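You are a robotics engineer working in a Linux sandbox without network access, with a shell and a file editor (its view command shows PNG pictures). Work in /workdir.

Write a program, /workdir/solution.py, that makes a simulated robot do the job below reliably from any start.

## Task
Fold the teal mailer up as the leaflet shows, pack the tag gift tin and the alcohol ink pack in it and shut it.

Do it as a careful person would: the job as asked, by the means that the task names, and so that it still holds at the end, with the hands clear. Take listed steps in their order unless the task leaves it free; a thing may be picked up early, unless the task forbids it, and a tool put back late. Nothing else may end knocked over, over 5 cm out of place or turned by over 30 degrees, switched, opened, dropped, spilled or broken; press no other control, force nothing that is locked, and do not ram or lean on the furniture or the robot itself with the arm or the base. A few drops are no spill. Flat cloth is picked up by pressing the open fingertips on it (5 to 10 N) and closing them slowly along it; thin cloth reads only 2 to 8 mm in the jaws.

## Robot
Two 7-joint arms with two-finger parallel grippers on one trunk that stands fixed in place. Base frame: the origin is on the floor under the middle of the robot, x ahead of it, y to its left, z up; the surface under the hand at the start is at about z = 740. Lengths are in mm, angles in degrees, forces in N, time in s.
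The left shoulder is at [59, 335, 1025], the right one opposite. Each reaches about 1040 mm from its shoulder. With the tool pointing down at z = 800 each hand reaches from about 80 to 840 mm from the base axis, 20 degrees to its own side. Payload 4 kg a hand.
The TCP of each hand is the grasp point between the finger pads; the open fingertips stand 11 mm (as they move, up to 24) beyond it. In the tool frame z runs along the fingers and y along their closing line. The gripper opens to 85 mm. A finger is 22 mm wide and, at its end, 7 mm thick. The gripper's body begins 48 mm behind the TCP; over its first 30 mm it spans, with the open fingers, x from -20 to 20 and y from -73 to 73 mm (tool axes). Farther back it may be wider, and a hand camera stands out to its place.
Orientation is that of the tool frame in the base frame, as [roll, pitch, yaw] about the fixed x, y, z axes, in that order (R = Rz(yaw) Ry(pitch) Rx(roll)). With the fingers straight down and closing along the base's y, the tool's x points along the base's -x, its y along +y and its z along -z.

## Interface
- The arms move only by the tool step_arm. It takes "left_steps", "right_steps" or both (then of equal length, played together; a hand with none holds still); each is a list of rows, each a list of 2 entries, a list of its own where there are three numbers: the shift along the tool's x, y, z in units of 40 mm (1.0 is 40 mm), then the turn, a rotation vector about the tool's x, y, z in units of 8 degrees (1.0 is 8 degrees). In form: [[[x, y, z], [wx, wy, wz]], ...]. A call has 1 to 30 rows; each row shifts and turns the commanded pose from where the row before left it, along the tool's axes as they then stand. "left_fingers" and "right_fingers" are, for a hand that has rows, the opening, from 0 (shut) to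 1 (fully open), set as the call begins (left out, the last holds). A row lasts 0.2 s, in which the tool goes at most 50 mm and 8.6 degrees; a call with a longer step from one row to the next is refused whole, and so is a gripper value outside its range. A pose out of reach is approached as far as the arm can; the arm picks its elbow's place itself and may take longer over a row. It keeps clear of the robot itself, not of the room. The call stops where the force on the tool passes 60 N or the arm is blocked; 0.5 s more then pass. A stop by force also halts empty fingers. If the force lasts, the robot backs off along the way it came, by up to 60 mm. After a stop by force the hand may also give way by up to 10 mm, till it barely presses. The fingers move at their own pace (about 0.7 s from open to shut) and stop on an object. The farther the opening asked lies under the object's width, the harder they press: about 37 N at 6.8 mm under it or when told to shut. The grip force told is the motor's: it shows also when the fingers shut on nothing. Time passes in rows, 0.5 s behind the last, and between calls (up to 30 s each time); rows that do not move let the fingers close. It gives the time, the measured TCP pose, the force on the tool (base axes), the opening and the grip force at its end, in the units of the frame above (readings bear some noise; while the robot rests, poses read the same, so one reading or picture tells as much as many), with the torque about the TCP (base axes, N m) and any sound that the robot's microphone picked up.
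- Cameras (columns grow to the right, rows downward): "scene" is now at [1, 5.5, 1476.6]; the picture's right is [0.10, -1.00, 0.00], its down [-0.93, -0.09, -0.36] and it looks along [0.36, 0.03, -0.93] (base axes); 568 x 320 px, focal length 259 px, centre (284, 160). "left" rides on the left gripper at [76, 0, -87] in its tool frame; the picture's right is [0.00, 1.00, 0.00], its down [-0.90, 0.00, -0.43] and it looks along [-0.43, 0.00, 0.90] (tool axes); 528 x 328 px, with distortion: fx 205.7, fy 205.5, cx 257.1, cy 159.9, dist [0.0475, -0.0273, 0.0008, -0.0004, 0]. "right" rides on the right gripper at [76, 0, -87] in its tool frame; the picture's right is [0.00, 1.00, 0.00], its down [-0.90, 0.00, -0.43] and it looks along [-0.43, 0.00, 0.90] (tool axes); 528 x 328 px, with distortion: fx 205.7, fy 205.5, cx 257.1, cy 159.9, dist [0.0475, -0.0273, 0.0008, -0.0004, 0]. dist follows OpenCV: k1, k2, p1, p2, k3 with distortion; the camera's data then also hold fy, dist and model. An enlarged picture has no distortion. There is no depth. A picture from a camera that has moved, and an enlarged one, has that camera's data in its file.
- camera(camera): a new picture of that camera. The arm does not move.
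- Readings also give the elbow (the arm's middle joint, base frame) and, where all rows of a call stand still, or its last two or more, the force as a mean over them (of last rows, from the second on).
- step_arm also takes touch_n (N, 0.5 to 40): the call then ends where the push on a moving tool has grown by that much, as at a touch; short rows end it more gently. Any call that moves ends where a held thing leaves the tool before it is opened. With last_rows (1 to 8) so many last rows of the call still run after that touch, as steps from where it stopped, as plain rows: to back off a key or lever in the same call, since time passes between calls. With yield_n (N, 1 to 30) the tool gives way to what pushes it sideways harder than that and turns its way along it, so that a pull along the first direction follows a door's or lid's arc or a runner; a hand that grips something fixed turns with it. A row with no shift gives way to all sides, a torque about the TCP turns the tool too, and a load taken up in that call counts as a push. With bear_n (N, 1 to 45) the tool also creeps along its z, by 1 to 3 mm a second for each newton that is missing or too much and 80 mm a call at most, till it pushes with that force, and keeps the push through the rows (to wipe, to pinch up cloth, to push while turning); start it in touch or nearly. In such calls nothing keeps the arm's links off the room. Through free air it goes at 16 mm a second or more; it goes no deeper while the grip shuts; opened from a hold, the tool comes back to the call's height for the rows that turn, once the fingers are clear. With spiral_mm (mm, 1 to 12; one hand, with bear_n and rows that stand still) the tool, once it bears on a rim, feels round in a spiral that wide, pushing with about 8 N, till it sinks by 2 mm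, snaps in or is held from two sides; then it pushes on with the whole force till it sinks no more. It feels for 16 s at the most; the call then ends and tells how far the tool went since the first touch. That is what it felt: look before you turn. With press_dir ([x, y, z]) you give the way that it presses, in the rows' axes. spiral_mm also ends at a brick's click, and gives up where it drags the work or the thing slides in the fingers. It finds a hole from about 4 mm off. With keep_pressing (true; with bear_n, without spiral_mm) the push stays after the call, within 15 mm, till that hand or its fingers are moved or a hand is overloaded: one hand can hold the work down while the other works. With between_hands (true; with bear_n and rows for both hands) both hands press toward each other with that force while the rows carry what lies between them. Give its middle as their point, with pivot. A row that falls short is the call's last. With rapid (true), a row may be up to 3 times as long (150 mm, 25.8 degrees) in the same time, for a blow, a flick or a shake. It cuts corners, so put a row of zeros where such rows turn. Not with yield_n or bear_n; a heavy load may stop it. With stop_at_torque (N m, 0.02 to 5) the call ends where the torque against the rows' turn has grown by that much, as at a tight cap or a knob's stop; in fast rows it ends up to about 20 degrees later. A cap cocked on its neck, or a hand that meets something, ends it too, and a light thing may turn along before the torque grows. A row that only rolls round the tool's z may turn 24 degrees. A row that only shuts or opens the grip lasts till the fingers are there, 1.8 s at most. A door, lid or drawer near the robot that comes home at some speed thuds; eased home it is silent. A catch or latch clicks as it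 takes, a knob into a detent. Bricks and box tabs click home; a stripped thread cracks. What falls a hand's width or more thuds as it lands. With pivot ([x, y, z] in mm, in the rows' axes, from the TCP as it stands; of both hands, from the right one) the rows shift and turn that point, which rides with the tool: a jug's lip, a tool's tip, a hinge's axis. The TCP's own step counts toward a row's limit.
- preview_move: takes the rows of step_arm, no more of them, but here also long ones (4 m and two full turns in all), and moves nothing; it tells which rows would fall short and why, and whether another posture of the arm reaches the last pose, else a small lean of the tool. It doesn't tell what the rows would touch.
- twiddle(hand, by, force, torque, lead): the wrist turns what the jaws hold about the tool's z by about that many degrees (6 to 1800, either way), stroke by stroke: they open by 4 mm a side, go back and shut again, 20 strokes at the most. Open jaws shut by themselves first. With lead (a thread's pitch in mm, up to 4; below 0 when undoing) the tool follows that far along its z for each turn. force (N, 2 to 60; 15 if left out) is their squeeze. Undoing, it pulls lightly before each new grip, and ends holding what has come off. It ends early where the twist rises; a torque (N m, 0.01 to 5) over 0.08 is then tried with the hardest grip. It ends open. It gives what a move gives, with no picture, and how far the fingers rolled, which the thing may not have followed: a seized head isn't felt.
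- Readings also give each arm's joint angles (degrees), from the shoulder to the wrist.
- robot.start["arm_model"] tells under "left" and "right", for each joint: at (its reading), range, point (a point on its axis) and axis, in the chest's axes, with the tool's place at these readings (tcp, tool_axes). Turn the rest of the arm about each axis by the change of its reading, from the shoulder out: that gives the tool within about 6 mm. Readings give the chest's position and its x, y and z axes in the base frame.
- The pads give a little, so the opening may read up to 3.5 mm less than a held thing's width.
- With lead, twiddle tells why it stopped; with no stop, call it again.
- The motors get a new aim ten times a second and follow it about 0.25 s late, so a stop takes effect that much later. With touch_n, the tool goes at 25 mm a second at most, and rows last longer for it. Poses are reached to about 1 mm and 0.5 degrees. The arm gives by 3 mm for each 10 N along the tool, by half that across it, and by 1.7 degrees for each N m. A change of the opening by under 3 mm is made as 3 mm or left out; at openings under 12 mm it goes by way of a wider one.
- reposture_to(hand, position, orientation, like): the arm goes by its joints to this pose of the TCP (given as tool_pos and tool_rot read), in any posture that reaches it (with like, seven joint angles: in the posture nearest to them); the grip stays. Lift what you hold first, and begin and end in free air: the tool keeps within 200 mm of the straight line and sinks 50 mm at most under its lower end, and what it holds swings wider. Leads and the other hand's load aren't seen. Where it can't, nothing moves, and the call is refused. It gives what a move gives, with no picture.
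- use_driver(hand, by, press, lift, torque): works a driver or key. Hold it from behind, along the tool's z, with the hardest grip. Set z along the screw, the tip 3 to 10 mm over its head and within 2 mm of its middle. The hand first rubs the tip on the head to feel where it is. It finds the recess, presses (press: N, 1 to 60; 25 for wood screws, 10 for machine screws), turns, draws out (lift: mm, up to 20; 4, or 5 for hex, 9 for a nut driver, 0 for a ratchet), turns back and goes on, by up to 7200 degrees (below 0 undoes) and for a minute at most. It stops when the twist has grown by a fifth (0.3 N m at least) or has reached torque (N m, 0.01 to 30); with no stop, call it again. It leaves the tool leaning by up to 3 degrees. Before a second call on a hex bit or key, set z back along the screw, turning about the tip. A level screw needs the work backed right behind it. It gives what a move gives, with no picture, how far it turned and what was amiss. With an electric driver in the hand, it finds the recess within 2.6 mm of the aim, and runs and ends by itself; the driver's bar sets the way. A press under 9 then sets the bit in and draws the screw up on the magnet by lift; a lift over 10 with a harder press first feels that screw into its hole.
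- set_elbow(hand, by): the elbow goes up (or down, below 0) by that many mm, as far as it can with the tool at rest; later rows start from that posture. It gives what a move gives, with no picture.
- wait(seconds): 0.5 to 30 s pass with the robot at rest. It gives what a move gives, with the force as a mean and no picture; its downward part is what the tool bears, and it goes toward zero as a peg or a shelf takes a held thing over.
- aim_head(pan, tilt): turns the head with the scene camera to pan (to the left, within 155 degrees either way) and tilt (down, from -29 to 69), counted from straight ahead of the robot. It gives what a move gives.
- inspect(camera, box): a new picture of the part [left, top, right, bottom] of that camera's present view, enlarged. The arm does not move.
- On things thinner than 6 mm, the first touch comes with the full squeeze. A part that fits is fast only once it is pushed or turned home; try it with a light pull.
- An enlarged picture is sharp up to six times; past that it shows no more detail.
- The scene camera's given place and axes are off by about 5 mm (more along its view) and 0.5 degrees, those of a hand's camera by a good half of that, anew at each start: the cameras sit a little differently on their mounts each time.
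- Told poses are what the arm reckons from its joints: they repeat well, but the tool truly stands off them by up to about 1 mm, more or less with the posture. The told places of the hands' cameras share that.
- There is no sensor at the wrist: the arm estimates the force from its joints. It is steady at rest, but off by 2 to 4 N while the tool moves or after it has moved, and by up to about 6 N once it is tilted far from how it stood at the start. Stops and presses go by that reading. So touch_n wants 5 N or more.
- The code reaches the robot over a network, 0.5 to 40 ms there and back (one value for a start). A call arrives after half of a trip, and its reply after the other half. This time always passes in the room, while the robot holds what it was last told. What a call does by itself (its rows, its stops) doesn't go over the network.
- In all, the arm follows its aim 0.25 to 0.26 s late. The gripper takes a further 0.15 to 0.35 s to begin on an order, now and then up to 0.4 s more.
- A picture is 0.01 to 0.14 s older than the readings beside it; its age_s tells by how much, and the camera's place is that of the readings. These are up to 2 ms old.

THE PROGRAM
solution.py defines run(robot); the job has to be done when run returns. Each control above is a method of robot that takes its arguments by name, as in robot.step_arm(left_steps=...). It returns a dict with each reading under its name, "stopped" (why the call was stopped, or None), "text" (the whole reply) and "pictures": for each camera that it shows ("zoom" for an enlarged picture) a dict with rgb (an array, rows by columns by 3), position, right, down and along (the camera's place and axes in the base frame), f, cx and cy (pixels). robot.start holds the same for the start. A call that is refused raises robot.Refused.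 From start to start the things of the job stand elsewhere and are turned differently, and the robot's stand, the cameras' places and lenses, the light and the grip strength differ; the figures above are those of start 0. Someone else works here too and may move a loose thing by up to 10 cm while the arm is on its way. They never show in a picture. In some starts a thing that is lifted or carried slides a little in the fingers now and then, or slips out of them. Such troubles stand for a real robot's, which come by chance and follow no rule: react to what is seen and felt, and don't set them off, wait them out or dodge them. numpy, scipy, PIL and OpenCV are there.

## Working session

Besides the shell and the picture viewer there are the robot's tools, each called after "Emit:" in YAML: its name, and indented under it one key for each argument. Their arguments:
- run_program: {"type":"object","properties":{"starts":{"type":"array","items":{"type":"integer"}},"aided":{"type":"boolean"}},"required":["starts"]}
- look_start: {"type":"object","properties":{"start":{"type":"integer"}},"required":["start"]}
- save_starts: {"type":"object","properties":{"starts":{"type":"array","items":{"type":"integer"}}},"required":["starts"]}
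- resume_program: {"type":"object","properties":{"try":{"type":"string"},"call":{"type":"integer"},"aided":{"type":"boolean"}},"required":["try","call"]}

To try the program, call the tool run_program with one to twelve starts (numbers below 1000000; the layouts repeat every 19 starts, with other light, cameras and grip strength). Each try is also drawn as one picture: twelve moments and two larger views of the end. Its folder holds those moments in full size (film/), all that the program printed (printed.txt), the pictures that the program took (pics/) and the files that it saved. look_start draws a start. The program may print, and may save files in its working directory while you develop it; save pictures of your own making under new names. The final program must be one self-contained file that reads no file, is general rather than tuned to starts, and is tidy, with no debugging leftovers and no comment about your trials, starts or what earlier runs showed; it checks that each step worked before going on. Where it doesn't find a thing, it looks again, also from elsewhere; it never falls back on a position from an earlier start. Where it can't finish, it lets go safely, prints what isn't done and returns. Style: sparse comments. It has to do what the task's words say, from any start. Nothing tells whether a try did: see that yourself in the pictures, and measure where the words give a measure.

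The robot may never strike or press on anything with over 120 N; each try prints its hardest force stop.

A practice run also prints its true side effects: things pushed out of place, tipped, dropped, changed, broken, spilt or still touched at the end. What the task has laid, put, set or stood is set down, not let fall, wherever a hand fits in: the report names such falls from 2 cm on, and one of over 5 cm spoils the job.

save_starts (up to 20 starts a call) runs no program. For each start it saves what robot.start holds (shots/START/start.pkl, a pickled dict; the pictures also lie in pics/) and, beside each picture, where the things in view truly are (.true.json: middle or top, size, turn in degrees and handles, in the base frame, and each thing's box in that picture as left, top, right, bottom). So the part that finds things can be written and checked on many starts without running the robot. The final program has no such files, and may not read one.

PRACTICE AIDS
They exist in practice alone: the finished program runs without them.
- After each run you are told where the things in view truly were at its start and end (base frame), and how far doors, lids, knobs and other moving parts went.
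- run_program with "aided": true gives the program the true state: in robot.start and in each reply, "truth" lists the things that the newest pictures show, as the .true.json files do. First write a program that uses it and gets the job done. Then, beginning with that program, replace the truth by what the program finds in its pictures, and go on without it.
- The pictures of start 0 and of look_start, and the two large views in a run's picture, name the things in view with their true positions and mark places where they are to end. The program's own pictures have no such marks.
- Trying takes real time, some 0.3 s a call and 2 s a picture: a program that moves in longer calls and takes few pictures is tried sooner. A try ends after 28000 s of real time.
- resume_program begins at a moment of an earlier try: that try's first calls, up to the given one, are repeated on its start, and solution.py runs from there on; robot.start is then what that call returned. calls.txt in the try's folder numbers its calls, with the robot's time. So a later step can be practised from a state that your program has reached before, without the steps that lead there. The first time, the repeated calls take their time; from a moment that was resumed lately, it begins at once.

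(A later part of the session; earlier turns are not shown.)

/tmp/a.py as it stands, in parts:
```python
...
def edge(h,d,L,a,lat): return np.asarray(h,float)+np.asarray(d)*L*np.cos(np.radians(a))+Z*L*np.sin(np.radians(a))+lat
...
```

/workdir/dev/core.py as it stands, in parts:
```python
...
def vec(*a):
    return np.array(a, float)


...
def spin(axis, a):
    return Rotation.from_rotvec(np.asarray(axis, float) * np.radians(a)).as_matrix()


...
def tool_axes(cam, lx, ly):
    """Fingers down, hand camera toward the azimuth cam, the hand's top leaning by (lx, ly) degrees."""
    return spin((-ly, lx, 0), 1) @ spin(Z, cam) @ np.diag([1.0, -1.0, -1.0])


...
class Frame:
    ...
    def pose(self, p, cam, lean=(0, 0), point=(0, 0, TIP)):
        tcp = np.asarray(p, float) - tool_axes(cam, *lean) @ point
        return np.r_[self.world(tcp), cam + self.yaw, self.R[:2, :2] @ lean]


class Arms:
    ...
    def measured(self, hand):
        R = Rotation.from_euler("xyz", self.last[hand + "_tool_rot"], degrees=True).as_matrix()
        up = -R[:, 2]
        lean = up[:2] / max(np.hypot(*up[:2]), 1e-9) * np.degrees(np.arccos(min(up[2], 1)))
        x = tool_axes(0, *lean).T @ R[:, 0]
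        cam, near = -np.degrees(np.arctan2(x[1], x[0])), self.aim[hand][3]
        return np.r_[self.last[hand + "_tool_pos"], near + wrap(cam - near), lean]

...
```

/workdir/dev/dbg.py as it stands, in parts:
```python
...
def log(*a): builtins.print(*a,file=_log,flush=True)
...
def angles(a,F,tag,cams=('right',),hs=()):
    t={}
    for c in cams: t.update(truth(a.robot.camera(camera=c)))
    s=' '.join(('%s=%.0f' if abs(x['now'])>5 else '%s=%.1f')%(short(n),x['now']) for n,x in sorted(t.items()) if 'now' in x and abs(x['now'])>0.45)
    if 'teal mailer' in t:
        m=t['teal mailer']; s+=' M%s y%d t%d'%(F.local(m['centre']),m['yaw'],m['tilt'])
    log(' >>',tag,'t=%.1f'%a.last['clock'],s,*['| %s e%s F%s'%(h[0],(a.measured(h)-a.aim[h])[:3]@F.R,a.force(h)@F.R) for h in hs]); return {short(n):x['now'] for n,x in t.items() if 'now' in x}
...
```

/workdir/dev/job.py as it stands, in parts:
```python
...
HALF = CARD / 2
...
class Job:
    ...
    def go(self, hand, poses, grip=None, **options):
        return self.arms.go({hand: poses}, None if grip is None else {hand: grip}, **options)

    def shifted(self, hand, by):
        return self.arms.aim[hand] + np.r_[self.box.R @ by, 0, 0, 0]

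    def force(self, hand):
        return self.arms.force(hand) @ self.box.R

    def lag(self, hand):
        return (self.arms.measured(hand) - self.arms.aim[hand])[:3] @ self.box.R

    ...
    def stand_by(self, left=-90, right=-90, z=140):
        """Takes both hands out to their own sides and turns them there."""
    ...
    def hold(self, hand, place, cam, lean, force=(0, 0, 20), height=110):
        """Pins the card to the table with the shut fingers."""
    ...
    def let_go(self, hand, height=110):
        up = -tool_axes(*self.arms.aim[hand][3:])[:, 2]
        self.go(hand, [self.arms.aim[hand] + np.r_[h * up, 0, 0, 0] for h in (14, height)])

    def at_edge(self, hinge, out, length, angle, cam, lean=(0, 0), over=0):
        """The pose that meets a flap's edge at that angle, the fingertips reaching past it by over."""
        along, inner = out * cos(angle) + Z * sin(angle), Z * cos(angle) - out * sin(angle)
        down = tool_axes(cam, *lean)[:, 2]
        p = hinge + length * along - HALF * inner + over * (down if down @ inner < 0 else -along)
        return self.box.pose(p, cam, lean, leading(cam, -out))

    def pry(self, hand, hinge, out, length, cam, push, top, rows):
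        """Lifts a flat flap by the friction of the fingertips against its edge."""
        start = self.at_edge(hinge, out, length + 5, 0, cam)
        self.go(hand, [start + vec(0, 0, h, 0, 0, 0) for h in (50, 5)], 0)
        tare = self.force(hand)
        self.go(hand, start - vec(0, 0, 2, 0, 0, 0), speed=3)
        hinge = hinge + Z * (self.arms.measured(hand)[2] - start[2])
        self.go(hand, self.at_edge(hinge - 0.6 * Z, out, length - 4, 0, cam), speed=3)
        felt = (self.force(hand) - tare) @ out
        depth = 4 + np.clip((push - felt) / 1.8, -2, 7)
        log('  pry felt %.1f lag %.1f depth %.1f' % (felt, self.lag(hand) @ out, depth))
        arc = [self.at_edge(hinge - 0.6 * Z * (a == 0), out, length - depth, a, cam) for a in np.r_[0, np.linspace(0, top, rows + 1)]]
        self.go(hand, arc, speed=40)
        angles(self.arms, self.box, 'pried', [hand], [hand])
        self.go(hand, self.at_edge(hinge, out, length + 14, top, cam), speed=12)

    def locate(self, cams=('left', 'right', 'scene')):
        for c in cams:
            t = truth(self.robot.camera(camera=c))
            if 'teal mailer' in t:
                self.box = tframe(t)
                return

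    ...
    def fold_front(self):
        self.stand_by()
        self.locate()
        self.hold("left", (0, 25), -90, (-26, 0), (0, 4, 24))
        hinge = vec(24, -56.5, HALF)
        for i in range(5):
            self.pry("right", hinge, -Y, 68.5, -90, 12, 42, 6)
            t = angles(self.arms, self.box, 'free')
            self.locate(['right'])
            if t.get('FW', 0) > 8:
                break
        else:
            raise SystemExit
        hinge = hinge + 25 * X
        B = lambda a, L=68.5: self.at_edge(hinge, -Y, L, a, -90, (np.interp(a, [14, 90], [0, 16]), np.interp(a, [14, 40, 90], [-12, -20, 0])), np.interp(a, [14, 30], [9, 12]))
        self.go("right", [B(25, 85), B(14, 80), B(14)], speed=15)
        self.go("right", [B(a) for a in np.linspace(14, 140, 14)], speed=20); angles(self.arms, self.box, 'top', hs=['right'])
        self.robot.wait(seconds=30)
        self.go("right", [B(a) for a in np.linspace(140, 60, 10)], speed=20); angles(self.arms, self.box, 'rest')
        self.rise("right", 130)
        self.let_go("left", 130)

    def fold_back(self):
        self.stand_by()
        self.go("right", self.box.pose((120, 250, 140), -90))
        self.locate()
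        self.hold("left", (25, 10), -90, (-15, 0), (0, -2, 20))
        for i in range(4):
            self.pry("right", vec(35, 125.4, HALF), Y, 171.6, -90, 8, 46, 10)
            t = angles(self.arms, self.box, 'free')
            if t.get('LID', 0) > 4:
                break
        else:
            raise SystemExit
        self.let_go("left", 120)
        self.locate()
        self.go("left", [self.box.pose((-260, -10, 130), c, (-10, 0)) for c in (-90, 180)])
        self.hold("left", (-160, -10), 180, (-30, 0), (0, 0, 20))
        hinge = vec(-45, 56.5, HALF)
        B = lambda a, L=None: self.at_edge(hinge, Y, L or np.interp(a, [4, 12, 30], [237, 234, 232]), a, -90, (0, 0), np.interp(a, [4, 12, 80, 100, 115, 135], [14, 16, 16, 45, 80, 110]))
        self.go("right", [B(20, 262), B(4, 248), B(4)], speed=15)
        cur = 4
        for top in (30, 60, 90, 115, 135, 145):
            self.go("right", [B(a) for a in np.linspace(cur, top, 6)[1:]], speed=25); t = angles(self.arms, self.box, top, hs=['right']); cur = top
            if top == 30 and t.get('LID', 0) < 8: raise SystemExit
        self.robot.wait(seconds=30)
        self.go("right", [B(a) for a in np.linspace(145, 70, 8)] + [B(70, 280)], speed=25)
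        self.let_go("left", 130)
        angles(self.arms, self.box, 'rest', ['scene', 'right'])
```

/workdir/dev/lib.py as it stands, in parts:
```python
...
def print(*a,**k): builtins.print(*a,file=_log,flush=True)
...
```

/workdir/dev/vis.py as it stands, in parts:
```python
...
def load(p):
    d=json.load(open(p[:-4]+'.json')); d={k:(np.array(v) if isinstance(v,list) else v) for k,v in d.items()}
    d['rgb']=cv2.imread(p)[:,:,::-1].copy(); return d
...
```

Emit:
run_program:
  starts: [2]
  aided: true

```text
start 2: the program ran to its end; ended at 160 s after 71 calls; force stops 0; side effects: none; picture: runs/024_start2/film.png
truly, at the start (base frame, mm): teal mailer middle [346.0, -35.0, 741.0], turned -89.0 degrees; tag gift tin middle [335.0, 317.0, 748.0], turned 138.0 degrees; teal mailer inside top [350.0, -35.0, 743.0], turned -89.0 degrees; alcohol ink pack middle [421.0, -365.0, 754.0], turned -41.0 degrees; teal mailer right back ear middle [437.0, -149.0, 741.0], turned to 0.0 degrees (shut 90.0, open 0.0); teal mailer right inner wall middle [348.0, -238.0, 741.0], turned to 0.0 degrees (shut 90.0, open 0.0); teal mailer right lid wing middle [528.0, -140.0, 741.0], turned to 0.0 degrees (shut 90.0, open 0.0); teal mailer right wall top middle [348.0, -200.0, 741.0], turned to 0.0 degrees (shut 90.0, open 0.0); teal mailer left back ear middle [435.0, 81.0, 741.0], turned to 0.0 degrees (shut 90.0, open 0.0); teal mailer right outer wall middle [348.0, -163.0, 741.0], turned to -0.0 degrees (shut 90.0, open 0.0); teal mailer left lid wing middle [525.0, 75.0, 741.0], turned to 0.0 degrees (shut 90.0, open 0.0); teal mailer left outer wall middle [345.0, 93.0, 741.0], turned to -0.0 degrees (shut 90.0, open 0.0); teal mailer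 left wall top middle [345.0, 131.0, 741.0], turned to 0.0 degrees (shut 90.0, open 0.0); teal mailer left inner wall middle [344.0, 169.0, 741.0], turned to 0.0 degrees (shut 90.0, open 0.0); teal mailer back wall middle [437.0, -34.0, 741.0], turned to -0.0 degrees (shut 90.0, open 0.0); teal mailer lid middle [527.0, -33.0, 741.0], turned to -0.0 degrees (shut 90.0, open 0.0)
truly, at the end (base frame, mm): teal mailer middle [393.0, -8.0, 742.0], turned -90.0 degrees; tag gift tin middle [335.0, 317.0, 748.0], turned 138.0 degrees; teal mailer inside top [397.0, -8.0, 743.0], turned -90.0 degrees; alcohol ink pack middle [421.0, -365.0, 754.0], turned -41.0 degrees; teal mailer tuck flap middle [511.0, -7.0, 898.0], turned to 1.4 degrees (shut 90.0, open 0.0); teal mailer left lid wing middle [515.0, 100.0, 813.0], turned to -0.6 degrees (shut 90.0, open 0.0); teal mailer lid middle [515.0, -7.0, 813.0], turned to 78.4 degrees (shut 90.0, open 0.0); teal mailer front wall middle [332.0, -8.0, 775.0], turned to 82.4 degrees (shut 90.0, open 0.0); teal mailer left front ear middle [332.0, 107.0, 774.0], turned to -0.9 degrees (shut 90.0, open 0.0); teal mailer right front ear middle [332.0, -123.0, 774.0], turned to -0.9 degrees (shut 90.0, open 0.0); teal mailer left outer wall middle [393.0, 120.0, 741.0], turned to -0.0 degrees (shut 90.0, open 0.0); teal mailer left back ear middle [482.0, 108.0, 749.0], turned to 0.0 degrees (shut 90.0, open 0.0); teal mailer back wall middle [484.0, -7.0, 750.0], turned to 13.6 degrees (shut 90.0, open 0.0); teal mailer left wall top middle [393.0, 158.0, 742.0], turned to 0.4 degrees (shut 90.0, open 0.0); teal mailer left inner wall middle [393.0, 196.0, 742.0], turned to -0.1 degrees (shut 90.0, open 0.0); teal mailer right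 outer wall middle [394.0, -136.0, 741.0], turned to -0.0 degrees (shut 90.0, open 0.0)
truly, parts that move: teal mailer right back ear turns from 90 (shut) to 0 (open) degrees: 0 at the start, 0 to 0 on the way, 0 at the end; teal mailer right inner wall turns from 90 (shut) to 0 (open) degrees: 0 at the start, 0 to 0 on the way, 0 at the end; teal mailer right lid wing turns from 90 (shut) to 0 (open) degrees: 0 at the start, -0.7 to 0 on the way, -0.7 at the end; teal mailer right wall top turns from 90 (shut) to 0 (open) degrees: 0 at the start, 0 to 0.7 on the way, 0.6 at the end; teal mailer left back ear turns from 90 (shut) to 0 (open) degrees: 0 at the start, 0 to 0 on the way, 0 at the end; teal mailer right outer wall turns from 90 (shut) to 0 (open) degrees: -0 at the start, -0 to -0 on the way, -0 at the end; teal mailer left lid wing turns from 90 (shut) to 0 (open) degrees: 0 at the start, -0.6 to 0 on the way, -0.6 at the end; teal mailer left outer wall turns from 90 (shut) to 0 (open) degrees: -0 at the start, -0.1 to 0.7 on the way, -0 at the end
```

```bash
cd /workdir; dev/lg
```

```text
== fold_back()
hold t=12.1 | l e[2. 1.1 9.6] F[-2. -3.6 18.5] w0.0 j18,108
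 pry felt 8.2 lag 4.2 depth 3.9
 >> pried t=19.2 LID=42 TF=10 M[0. 0. 1.] y-90 t0 | r e[0.4 2.8 2. ] F[-0.2 6.5 2.3]
 >> free t=20.2 LID=12 TF=0.7 M[0. 0. 1.] y-90 t0
hold t=35.2 | l e[0.4 0.2 5.6] F[-2.1 1. 18.3] w0.0 j-7,-33
 >> 30 t=40.0 BW=8 LWT=0.9 LID=30 TF=2.3 M[0. 0. 2.] y-90 t0 | r e[0.2 0.5 0.3] F[0.3 -0.1 -0.9]
 >> 60 t=41.5 BW=24 LWT=1.0 LID=46 TF=4.6 M[0. 0. 2.] y-90 t0 | r e[0.1 0.6 -0.3] F[-0.2 2.2 -0.4]
 >> 90 t=43.3 BW=39 LWT=1.0 LID=68 TF=4.5 M[0. 0. 2.] y-90 t0 | r e[0.2 0.4 -0.1] F[-1.6 3. -0.8]
 >> 115 t=44.8 BW=27 LWT=1.0 LID=111 TF=4.1 M[0. 0. 2.] y-90 t0 | r e[0. 0.6 -1.2] F[-0.1 0.8 2.4]
 >> 135 t=46.3 BW=26 LWT=1.0 LID=132 TF=3.6 M[0. 0. 2.] y-90 t0 | r e[-0.1 0.2 -0.4] F[-0.3 1.9 2. ]
 >> 145 t=47.8 BW=33 LWT=1.0 LID=134 RLW=-0.5 TF=4.1 M[0. 0. 2.] y-90 t0 | r e[-0.2 0.4 -0.3] F[0.1 2.4 1.9]
 >> rest t=83.6 BW=15 LLW=-0.6 LWT=1.0 LID=81 RLW=-0.7 TF=1.5 M[-0. -1. 2.] y-90 t0
== stand_by()
== slide(Frame(410,0,-90),{'left':(-135,-10),'right':(135,-10)})
press t=97.3 | l e[-0.8 -1.3 2. ] F[0.2 0.3 5.5] w0.0 j19,93 | r e[1.1 -0.1 2. ] F[1.9 -0.7 6.6] w0.0 j17,97
slid t=99.6 | l e[-3. -2.3 4.1] F[-5.1 -2.7 12.6] w0.0 j28,108 | r e[-1.6 -1.1 3.9] F[-6.4 -3.7 10.5] w0.0 j29,106
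slide from [346. -34. 740.] -90.0 goal [410. 0. 740.] -90 got [394. -9. 740.] -90.0
== fold_front()
hold t=108.7 | l e[2. 3.8 10.8] F[-0.2 2.1 21.4] w0.0 j14,109
 pry felt 9.3 lag 4.5 depth 5.5
 >> pried t=116.5 BW=14 FW=38 LLW=-0.6 LOW=0.7 LID=78 RLW=-0.7 TF=1.4 M[1. 1. 1.] y-90 t0 | r e[0.5 -5.8 0.2] F[1.6 -11.8 1.6]
 >> free t=117.6 BW=14 FW=13 LLW=-0.6 LOW=0.7 LID=78 RLW=-0.7 TF=1.4 M[1. 1. 1.] y-90 t0
 NEAR t=119.5 hands 9 mm at row 13/14
 >> top t=123.2 BW=14 FW=138 LFE=-4.7 LLW=-0.6 LID=78 RFE=-4.7 RLW=-0.7 RWT=0.6 M[0. 0. 1.] y-90 t0 | r e[-0.6 -1.3 1.6] F[-0.3 -6.3 4.5]
 NEAR t=123.2 hands 9 mm at row 0/10
 >> rest t=157.1 BW=14 FW=82 LFE=-0.9 LLW=-0.6 LID=78 RFE=-0.9 RLW=-0.7 TF=1.4 M[0. 1. 1.] y-90 t0
```

```bash
cd /workdir; python3 - <<'E'
s=open('dev/job.py').read()
a=s.index('    def pry('); b=s.index('    def locate(')
s=s[:a]+'''    def pry(self, hand, hinge, out, length, cam, push, top, rows, sag=0):
        """Lifts a flat flap by the friction of the fingertips against its edge."""
        normal = tool_axes(cam, 0, 0)[:, 0]
        normal *= np.sign(normal @ out)

        def at(angle, depth, dz=0):
            shift = self.box.R @ (-depth * spin(np.cross(out, Z), angle) @ normal + dz * Z)
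            return self.at_edge(hinge, out, length, angle, cam) + np.r_[shift, 0, 0, 0]

        self.go(hand, [at(0, -5, 50), at(0, -5, 5)], 0)
        tare = self.force(hand)
        self.go(hand, at(0, -5, -2), speed=3)
        dz = self.arms.measured(hand)[2] - at(0, 0)[2]
        self.go(hand, at(0, 3, dz - 0.6), speed=3)
        felt = (self.force(hand) - tare) @ normal
        depth = 3 + np.clip((push - felt) / 1.8, -2, 7)
        log('  pry felt %.1f lag %.1f depth %.1f' % (felt, self.lag(hand) @ normal, depth))
        arc = [at(a, depth + sag * min(a / 25, 1), dz) for a in np.linspace(0, top, rows + 1)]
        self.go(hand, [at(0, depth, dz - 0.6), *arc], speed=40)
        angles(self.arms, self.box, 'pried', [hand], [hand])
        self.go(hand, at(top, -14), speed=12)

'''+s[b:]
a=s.index('    def fold_back(')
s=s[:a]+'''    def fold_back(self):
        self.stand_by()
        self.go("right", self.box.pose((150, 200, 100), -109))
        self.locate()
        self.hold("left", (27, 20), -90, (-15, 0), (-1, -2, 20))
        hinge = vec(97, 56.5, HALF)
        for i in range(4):
            self.pry("right", hinge, Y, 164.7, -109, 7, 40, 8, 1)
            t = angles(self.arms, self.box, 'free')
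            if t.get('BW', 0) > 5:
                break
        else:
            raise SystemExit
        hinge = vec(101, 56.5, HALF)
        B = lambda a, L=160: self.at_edge(hinge, Y, L, a, -90, (np.interp(a, [10, 40], [0, 30]), 0), np.interp(a, [6, 12, 80, 110], [14, 15, 15, 30]))
        self.go("right", [B(20, 190), B(6, 175), B(6)], speed=15)
        cur = 6
        for top in (30, 60, 95):
            self.go("right", [B(a) for a in np.linspace(cur, top, 6)[1:]], speed=25); t = angles(self.arms, self.box, top, hs=['right']); cur = top
            if top == 30 and t.get('BW', 0) < 15: raise SystemExit
        self.go("right", [B(a) for a in np.linspace(95, 35, 8)] + [B(35, 175)], speed=25); angles(self.arms, self.box, 'rest')
        self.let_go("left", 120)
        self.go("left", [self.box.pose((-260, -10, 130), c, (-10, 0)) for c in (-90, 180)])
        self.hold("left", (-160, -10), 180, (-30, 0), (0, 0, 20))
        self.go("right", B(35), speed=15)
        cur = 35
        for top in (90, 120, 140, 147):
            self.go("right", [B(a) for a in np.linspace(cur, top, 6)[1:]], speed=25); t = angles(self.arms, self.box, top, hs=['right']); cur = top
        self.robot.wait(seconds=30)
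        self.go("right", [B(a) for a in np.linspace(145, 65, 8)] + [B(65, 230)], speed=25)
        self.go("right", self.shifted("right", 150 * X))
        self.let_go("left", 130)
        angles(self.arms, self.box, 'rest', ['scene', 'right'])
'''
s=s.replace("np.interp(a, [14, 90], [0, 16])","np.interp(a, [14, 90], [0, 22])")
open('dev/job.py','w').write(s)
E
dev/mk 'fold_back()' 'stand_by()' "slide(Frame(410,0,-90),{'left':(-135,-10),'right':(135,-10)},18)" 'fold_front()' 'stand_by()'
```

```text
(no output)
```

Emit:
run_program:
  starts: [2]
  aided: true

```text
start 2: the program ran to its end; ended at 89 s after 43 calls; force stops 0; side effects: order mailer left side is still touched; picture: runs/025_start2/film.png
truly, at the start (base frame, mm): teal mailer middle [346.0, -35.0, 741.0], turned -89.0 degrees; tag gift tin middle [335.0, 317.0, 748.0], turned 138.0 degrees; teal mailer inside top [350.0, -35.0, 743.0], turned -89.0 degrees; alcohol ink pack middle [421.0, -365.0, 754.0], turned -41.0 degrees; teal mailer right back ear middle [437.0, -149.0, 741.0], turned to 0.0 degrees (shut 90.0, open 0.0); teal mailer right inner wall middle [348.0, -238.0, 741.0], turned to 0.0 degrees (shut 90.0, open 0.0); teal mailer right lid wing middle [528.0, -140.0, 741.0], turned to 0.0 degrees (shut 90.0, open 0.0); teal mailer right wall top middle [348.0, -200.0, 741.0], turned to 0.0 degrees (shut 90.0, open 0.0); teal mailer left back ear middle [435.0, 81.0, 741.0], turned to 0.0 degrees (shut 90.0, open 0.0); teal mailer right outer wall middle [348.0, -163.0, 741.0], turned to -0.0 degrees (shut 90.0, open 0.0); teal mailer left lid wing middle [525.0, 75.0, 741.0], turned to 0.0 degrees (shut 90.0, open 0.0); teal mailer left outer wall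 middle [345.0, 93.0, 741.0], turned to -0.0 degrees (shut 90.0, open 0.0); teal mailer left wall top middle [345.0, 131.0, 741.0], turned to 0.0 degrees (shut 90.0, open 0.0); teal mailer left inner wall middle [344.0, 169.0, 741.0], turned to 0.0 degrees (shut 90.0, open 0.0); teal mailer back wall middle [437.0, -34.0, 741.0], turned to -0.0 degrees (shut 90.0, open 0.0); teal mailer lid middle [527.0, -33.0, 741.0], turned to -0.0 degrees (shut 90.0, open 0.0)
truly, at the end (base frame, mm): teal mailer middle [346.0, -31.0, 741.0], turned -94.0 degrees; tag gift tin middle [335.0, 317.0, 748.0], turned 138.0 degrees; teal mailer inside top [350.0, -32.0, 743.0], turned -94.0 degrees; alcohol ink pack middle [421.0, -365.0, 754.0], turned -41.0 degrees; teal mailer left wall top middle [358.0, 134.0, 742.0], turned to 1.1 degrees (shut 90.0, open 0.0); teal mailer left outer wall middle [355.0, 96.0, 741.0], turned to -0.0 degrees (shut 90.0, open 0.0); teal mailer left inner wall middle [360.0, 171.0, 742.0], turned to 0.0 degrees (shut 90.0, open 0.0); teal mailer left front ear middle [265.0, 90.0, 742.0], turned to 0.3 degrees (shut 90.0, open 0.0); teal mailer left back ear middle [418.0, 79.0, 774.0], turned to -1.1 degrees (shut 90.0, open 0.0); teal mailer left lid wing middle [430.0, 71.0, 864.0], turned to -0.0 degrees (shut 90.0, open 0.0); teal mailer right lid wing middle [413.0, -144.0, 864.0], turned to 4.3 degrees (shut 90.0, open 0.0); teal mailer front wall middle [256.0, -25.0, 742.0], turned to 0.2 degrees (shut 90.0, open 0.0); teal mailer back wall middle [409.0, -36.0, 776.0], turned to 79.0 degrees (shut 90.0, open 0.0); teal mailer tuck flap middle [433.0, -37.0, 949.0], turned to 0.4 degrees (shut 90.0, open 0.0); teal mailer lid middle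 [423.0, -37.0, 864.0], turned to 3.9 degrees (shut 90.0, open 0.0); teal mailer right back ear middle [402.0, -151.0, 774.0], turned to -1.1 degrees (shut 90.0, open 0.0)
truly, parts that move: teal mailer right back ear turns from 90 (shut) to 0 (open) degrees: 0 at the start, -3.2 to 0 on the way, -1.1 at the end; teal mailer right inner wall turns from 90 (shut) to 0 (open) degrees: 0 at the start, 0 to 0 on the way, 0 at the end; teal mailer right lid wing turns from 90 (shut) to 0 (open) degrees: 0 at the start, -0.8 to 17.2 on the way, 4.3 at the end; teal mailer right wall top turns from 90 (shut) to 0 (open) degrees: 0 at the start, 0 to 0 on the way, -0 at the end; teal mailer left back ear turns from 90 (shut) to 0 (open) degrees: 0 at the start, -3.2 to 0 on the way, -1.1 at the end; teal mailer right outer wall turns from 90 (shut) to 0 (open) degrees: -0 at the start, -0 to -0 on the way, 0 at the end; teal mailer left lid wing turns from 90 (shut) to 0 (open) degrees: 0 at the start, 0 to 0 on the way, -0 at the end; teal mailer left outer wall turns from 90 (shut) to 0 (open) degrees: -0 at the start, -0.1 to 0.4 on the way, -0 at the end
```

```bash
cd /workdir; dev/lg
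```

```text
== fold_back()
hold t=10.7 | l e[1. 0.4 7.5] F[-2.8 -4. 16.4] w0.0 j20,110
 pry felt 7.6 lag 4.9 depth 2.7
 >> pried t=17.0 BW=30 LID=14 RLW=6 M[0. 0. 1.] y-89 t0 | r e[2.1 3.5 1.5] F[2.2 5.4 0.4]
 >> free t=17.9 BW=6 LID=-2.0 RLW=0.9 M[0. 0. 1.] y-89 t0
 >> 30 t=22.4 BW=24 LID=8 RLW=-0.8 M[-0. -1. 1.] y-90 t0 | r e[2.6 4.9 2.3] F[2. 8.5 0.3]
 >> 60 t=23.9 BW=53 LID=11 RLW=3.0 M[-0. -1. 1.] y-90 t0 | r e[0.1 0.6 -0.2] F[-0.3 4.4 -0.8]
 >> 95 t=25.4 BW=77 LID=17 RLW=17 M[-1. -1. 1.] y-96 t0 | r e[0.4 5.6 2.1] F[-1. 13. 4.9]
 >> rest t=27.8 BW=34 LID=3.4 RLW=4.1 M[-3. 2.1 1. ] y-94 t0
hold t=43.8 | l e[1.7 0.1 7.2] F[1.1 0.5 21.3] w0.0 j-10,-36
 >> 90 t=47.2 BW=82 LWT=1.1 LID=9 RLW=4.2 M[-4. 1.1 2. ] y-94 t0 | r e[0. 0.5 -0.2] F[-2.2 3.1 0.3]
 >> 120 t=48.8 LWT=1.1 LID=9 RLW=8 M[-4. 1.1 2. ] y-94 t0 | r e[0.3 0.1 0.1] F[0.6 5. 1.3]
 >> 140 t=50.3 LWT=1.1 LID=9 RLW=8 M[-4. 1.1 2. ] y-94 t0 | r e[-0.1 -0.2 0.7] F[-2.2 3.8 1.7]
 >> 147 t=51.8 LBE=-2.3 LWT=1.1 LID=11 RBE=-1.9 RLW=14 M[-4. 1.1 2. ] y-94 t0 | r e[-0.2 0.3 0.3] F[-0.8 4. 2.7]
 TEXT t=89.5 the right upper arm leant on something, up to 65 N
 TEXT t=89.5 hardest press of base, trunk or arm so far: 61 N
 TEXT t=89.5 stopped in row 5 (right hand): the arm was blocked (upper arm on something outside); the commanded pose is now the measured one
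ABORT
```

```bash
cd /workdir; grep -n "" runs/025_start2/calls.txt | tail -8 | cut -c1-200; python3 - <<'E'
import pickle,numpy as np
for s in range(0,19):
    d=pickle.load(open(f'/workdir/shots/{s}/start.pkl','rb')); print(s,d['left_elbow'],d['right_elbow'],d['left_tool_pos'],d['right_tool_pos'],d['head pan, tilt'])
E
```

```text
36:36 48.8 s camera
37:37 50.3 s step_arm
38:38 50.3 s camera
39:39 51.8 s step_arm
40:40 51.8 s camera
41:41 82.3 s wait
42:42 87.2 s step_arm
43:43 89.5 s step_arm
0 [210.8, 365.9, 1416.0] [252.0, -384.0, 1394.9] [486.9, 241.2, 1021.8] [505.1, -201.0, 1046.0] [5.5, 68.8]
1 [197.0, 343.0, 1422.0] [269.0, -401.0, 1383.0] [488.0, 238.9, 1055.7] [504.6, -201.7, 1015.3] [7.6, 58.9]
2 [228.1, 333.0, 1411.0] [235.7, -472.2, 1380.0] [446.2, 111.3, 1055.9] [471.5, -269.7, 1021.3] [-7.1, 63.4]
3 [235.1, 371.1, 1405.0] [294.0, -325.9, 1374.1] [498.9, 215.3, 1023.6] [527.0, -132.4, 979.0] [-1.7, 60.4]
4 [272.0, 349.9, 1387.9] [264.9, -494.1, 1353.9] [518.9, 160.3, 1034.0] [531.3, -332.4, 1004.8] [-5.7, 58.5]
5 [273.1, 392.1, 1382.0] [292.1, -355.8, 1375.0] [507.5, 194.2, 1002.2] [519.7, -157.1, 977.5] [2.2, 57.0]
6 [164.0, 332.0, 1431.9] [271.9, -357.1, 1388.1] [427.6, 169.2, 1069.4] [516.9, -169.3, 1019.1] [-2.0, 61.7]
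7 [267.1, 443.8, 1372.9] [196.0, -342.9, 1423.1] [493.5, 227.5, 1040.8] [436.7, -146.1, 1057.1] [1.0, 59.0]
8 [196.0, 449.0, 1405.0] [265.9, -367.0, 1390.0] [460.5, 288.9, 1034.3] [513.9, -177.6, 1033.7] [2.2, 62.2]
9 [191.9, 348.0, 1424.0] [259.9, -411.0, 1386.0] [485.3, 244.3, 1071.7] [498.4, -218.8, 1005.1] [0.2, 57.3]
10 [207.0, 353.0, 1418.1] [243.1, -395.1, 1397.9] [488.4, 238.3, 1027.2] [499.3, -215.9, 1061.3] [4.9, 61.1]
11 [283.1, 502.1, 1338.0] [226.0, -303.9, 1410.9] [537.7, 322.0, 988.0] [450.1, -95.0, 1030.3] [3.1, 58.5]
12 [228.2, 486.1, 1378.0] [288.0, -330.0, 1378.0] [490.6, 312.1, 1052.5] [524.6, -139.5, 987.2] [3.3, 62.9]
13 [185.0, 490.9, 1393.1] [205.0, -335.0, 1420.0] [444.2, 313.1, 1069.1] [439.1, -135.3, 1045.7] [-3.0, 55.5]
14 [197.9, 362.1, 1421.0] [253.1, -514.1, 1350.0] [431.9, 157.7, 1062.5] [464.9, -283.0, 1011.5] [-19.2, 59.2]
15 [203.0, 361.1, 1419.1] [276.0, -336.9, 1386.1] [484.0, 247.2, 1027.1] [522.4, -149.3, 1020.2] [-0.5, 54.3]
16 [209.9, 351.0, 1417.1] [250.9, -383.0, 1396.0] [491.5, 232.5, 1032.2] [504.6, -200.7, 1049.6] [-1.9, 56.5]
17 [210.9, 348.1, 1416.9] [240.0, -464.9, 1381.2] [437.7, 139.3, 1047.8] [478.5, -259.0, 1064.6] [-5.2, 58.3]
18 [288.9, 260.1, 1371.0] [235.1, -245.9, 1398.1] [539.0, 68.8, 1074.5] [495.3, -384.3, 979.3] [-9.3, 59.4]
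```

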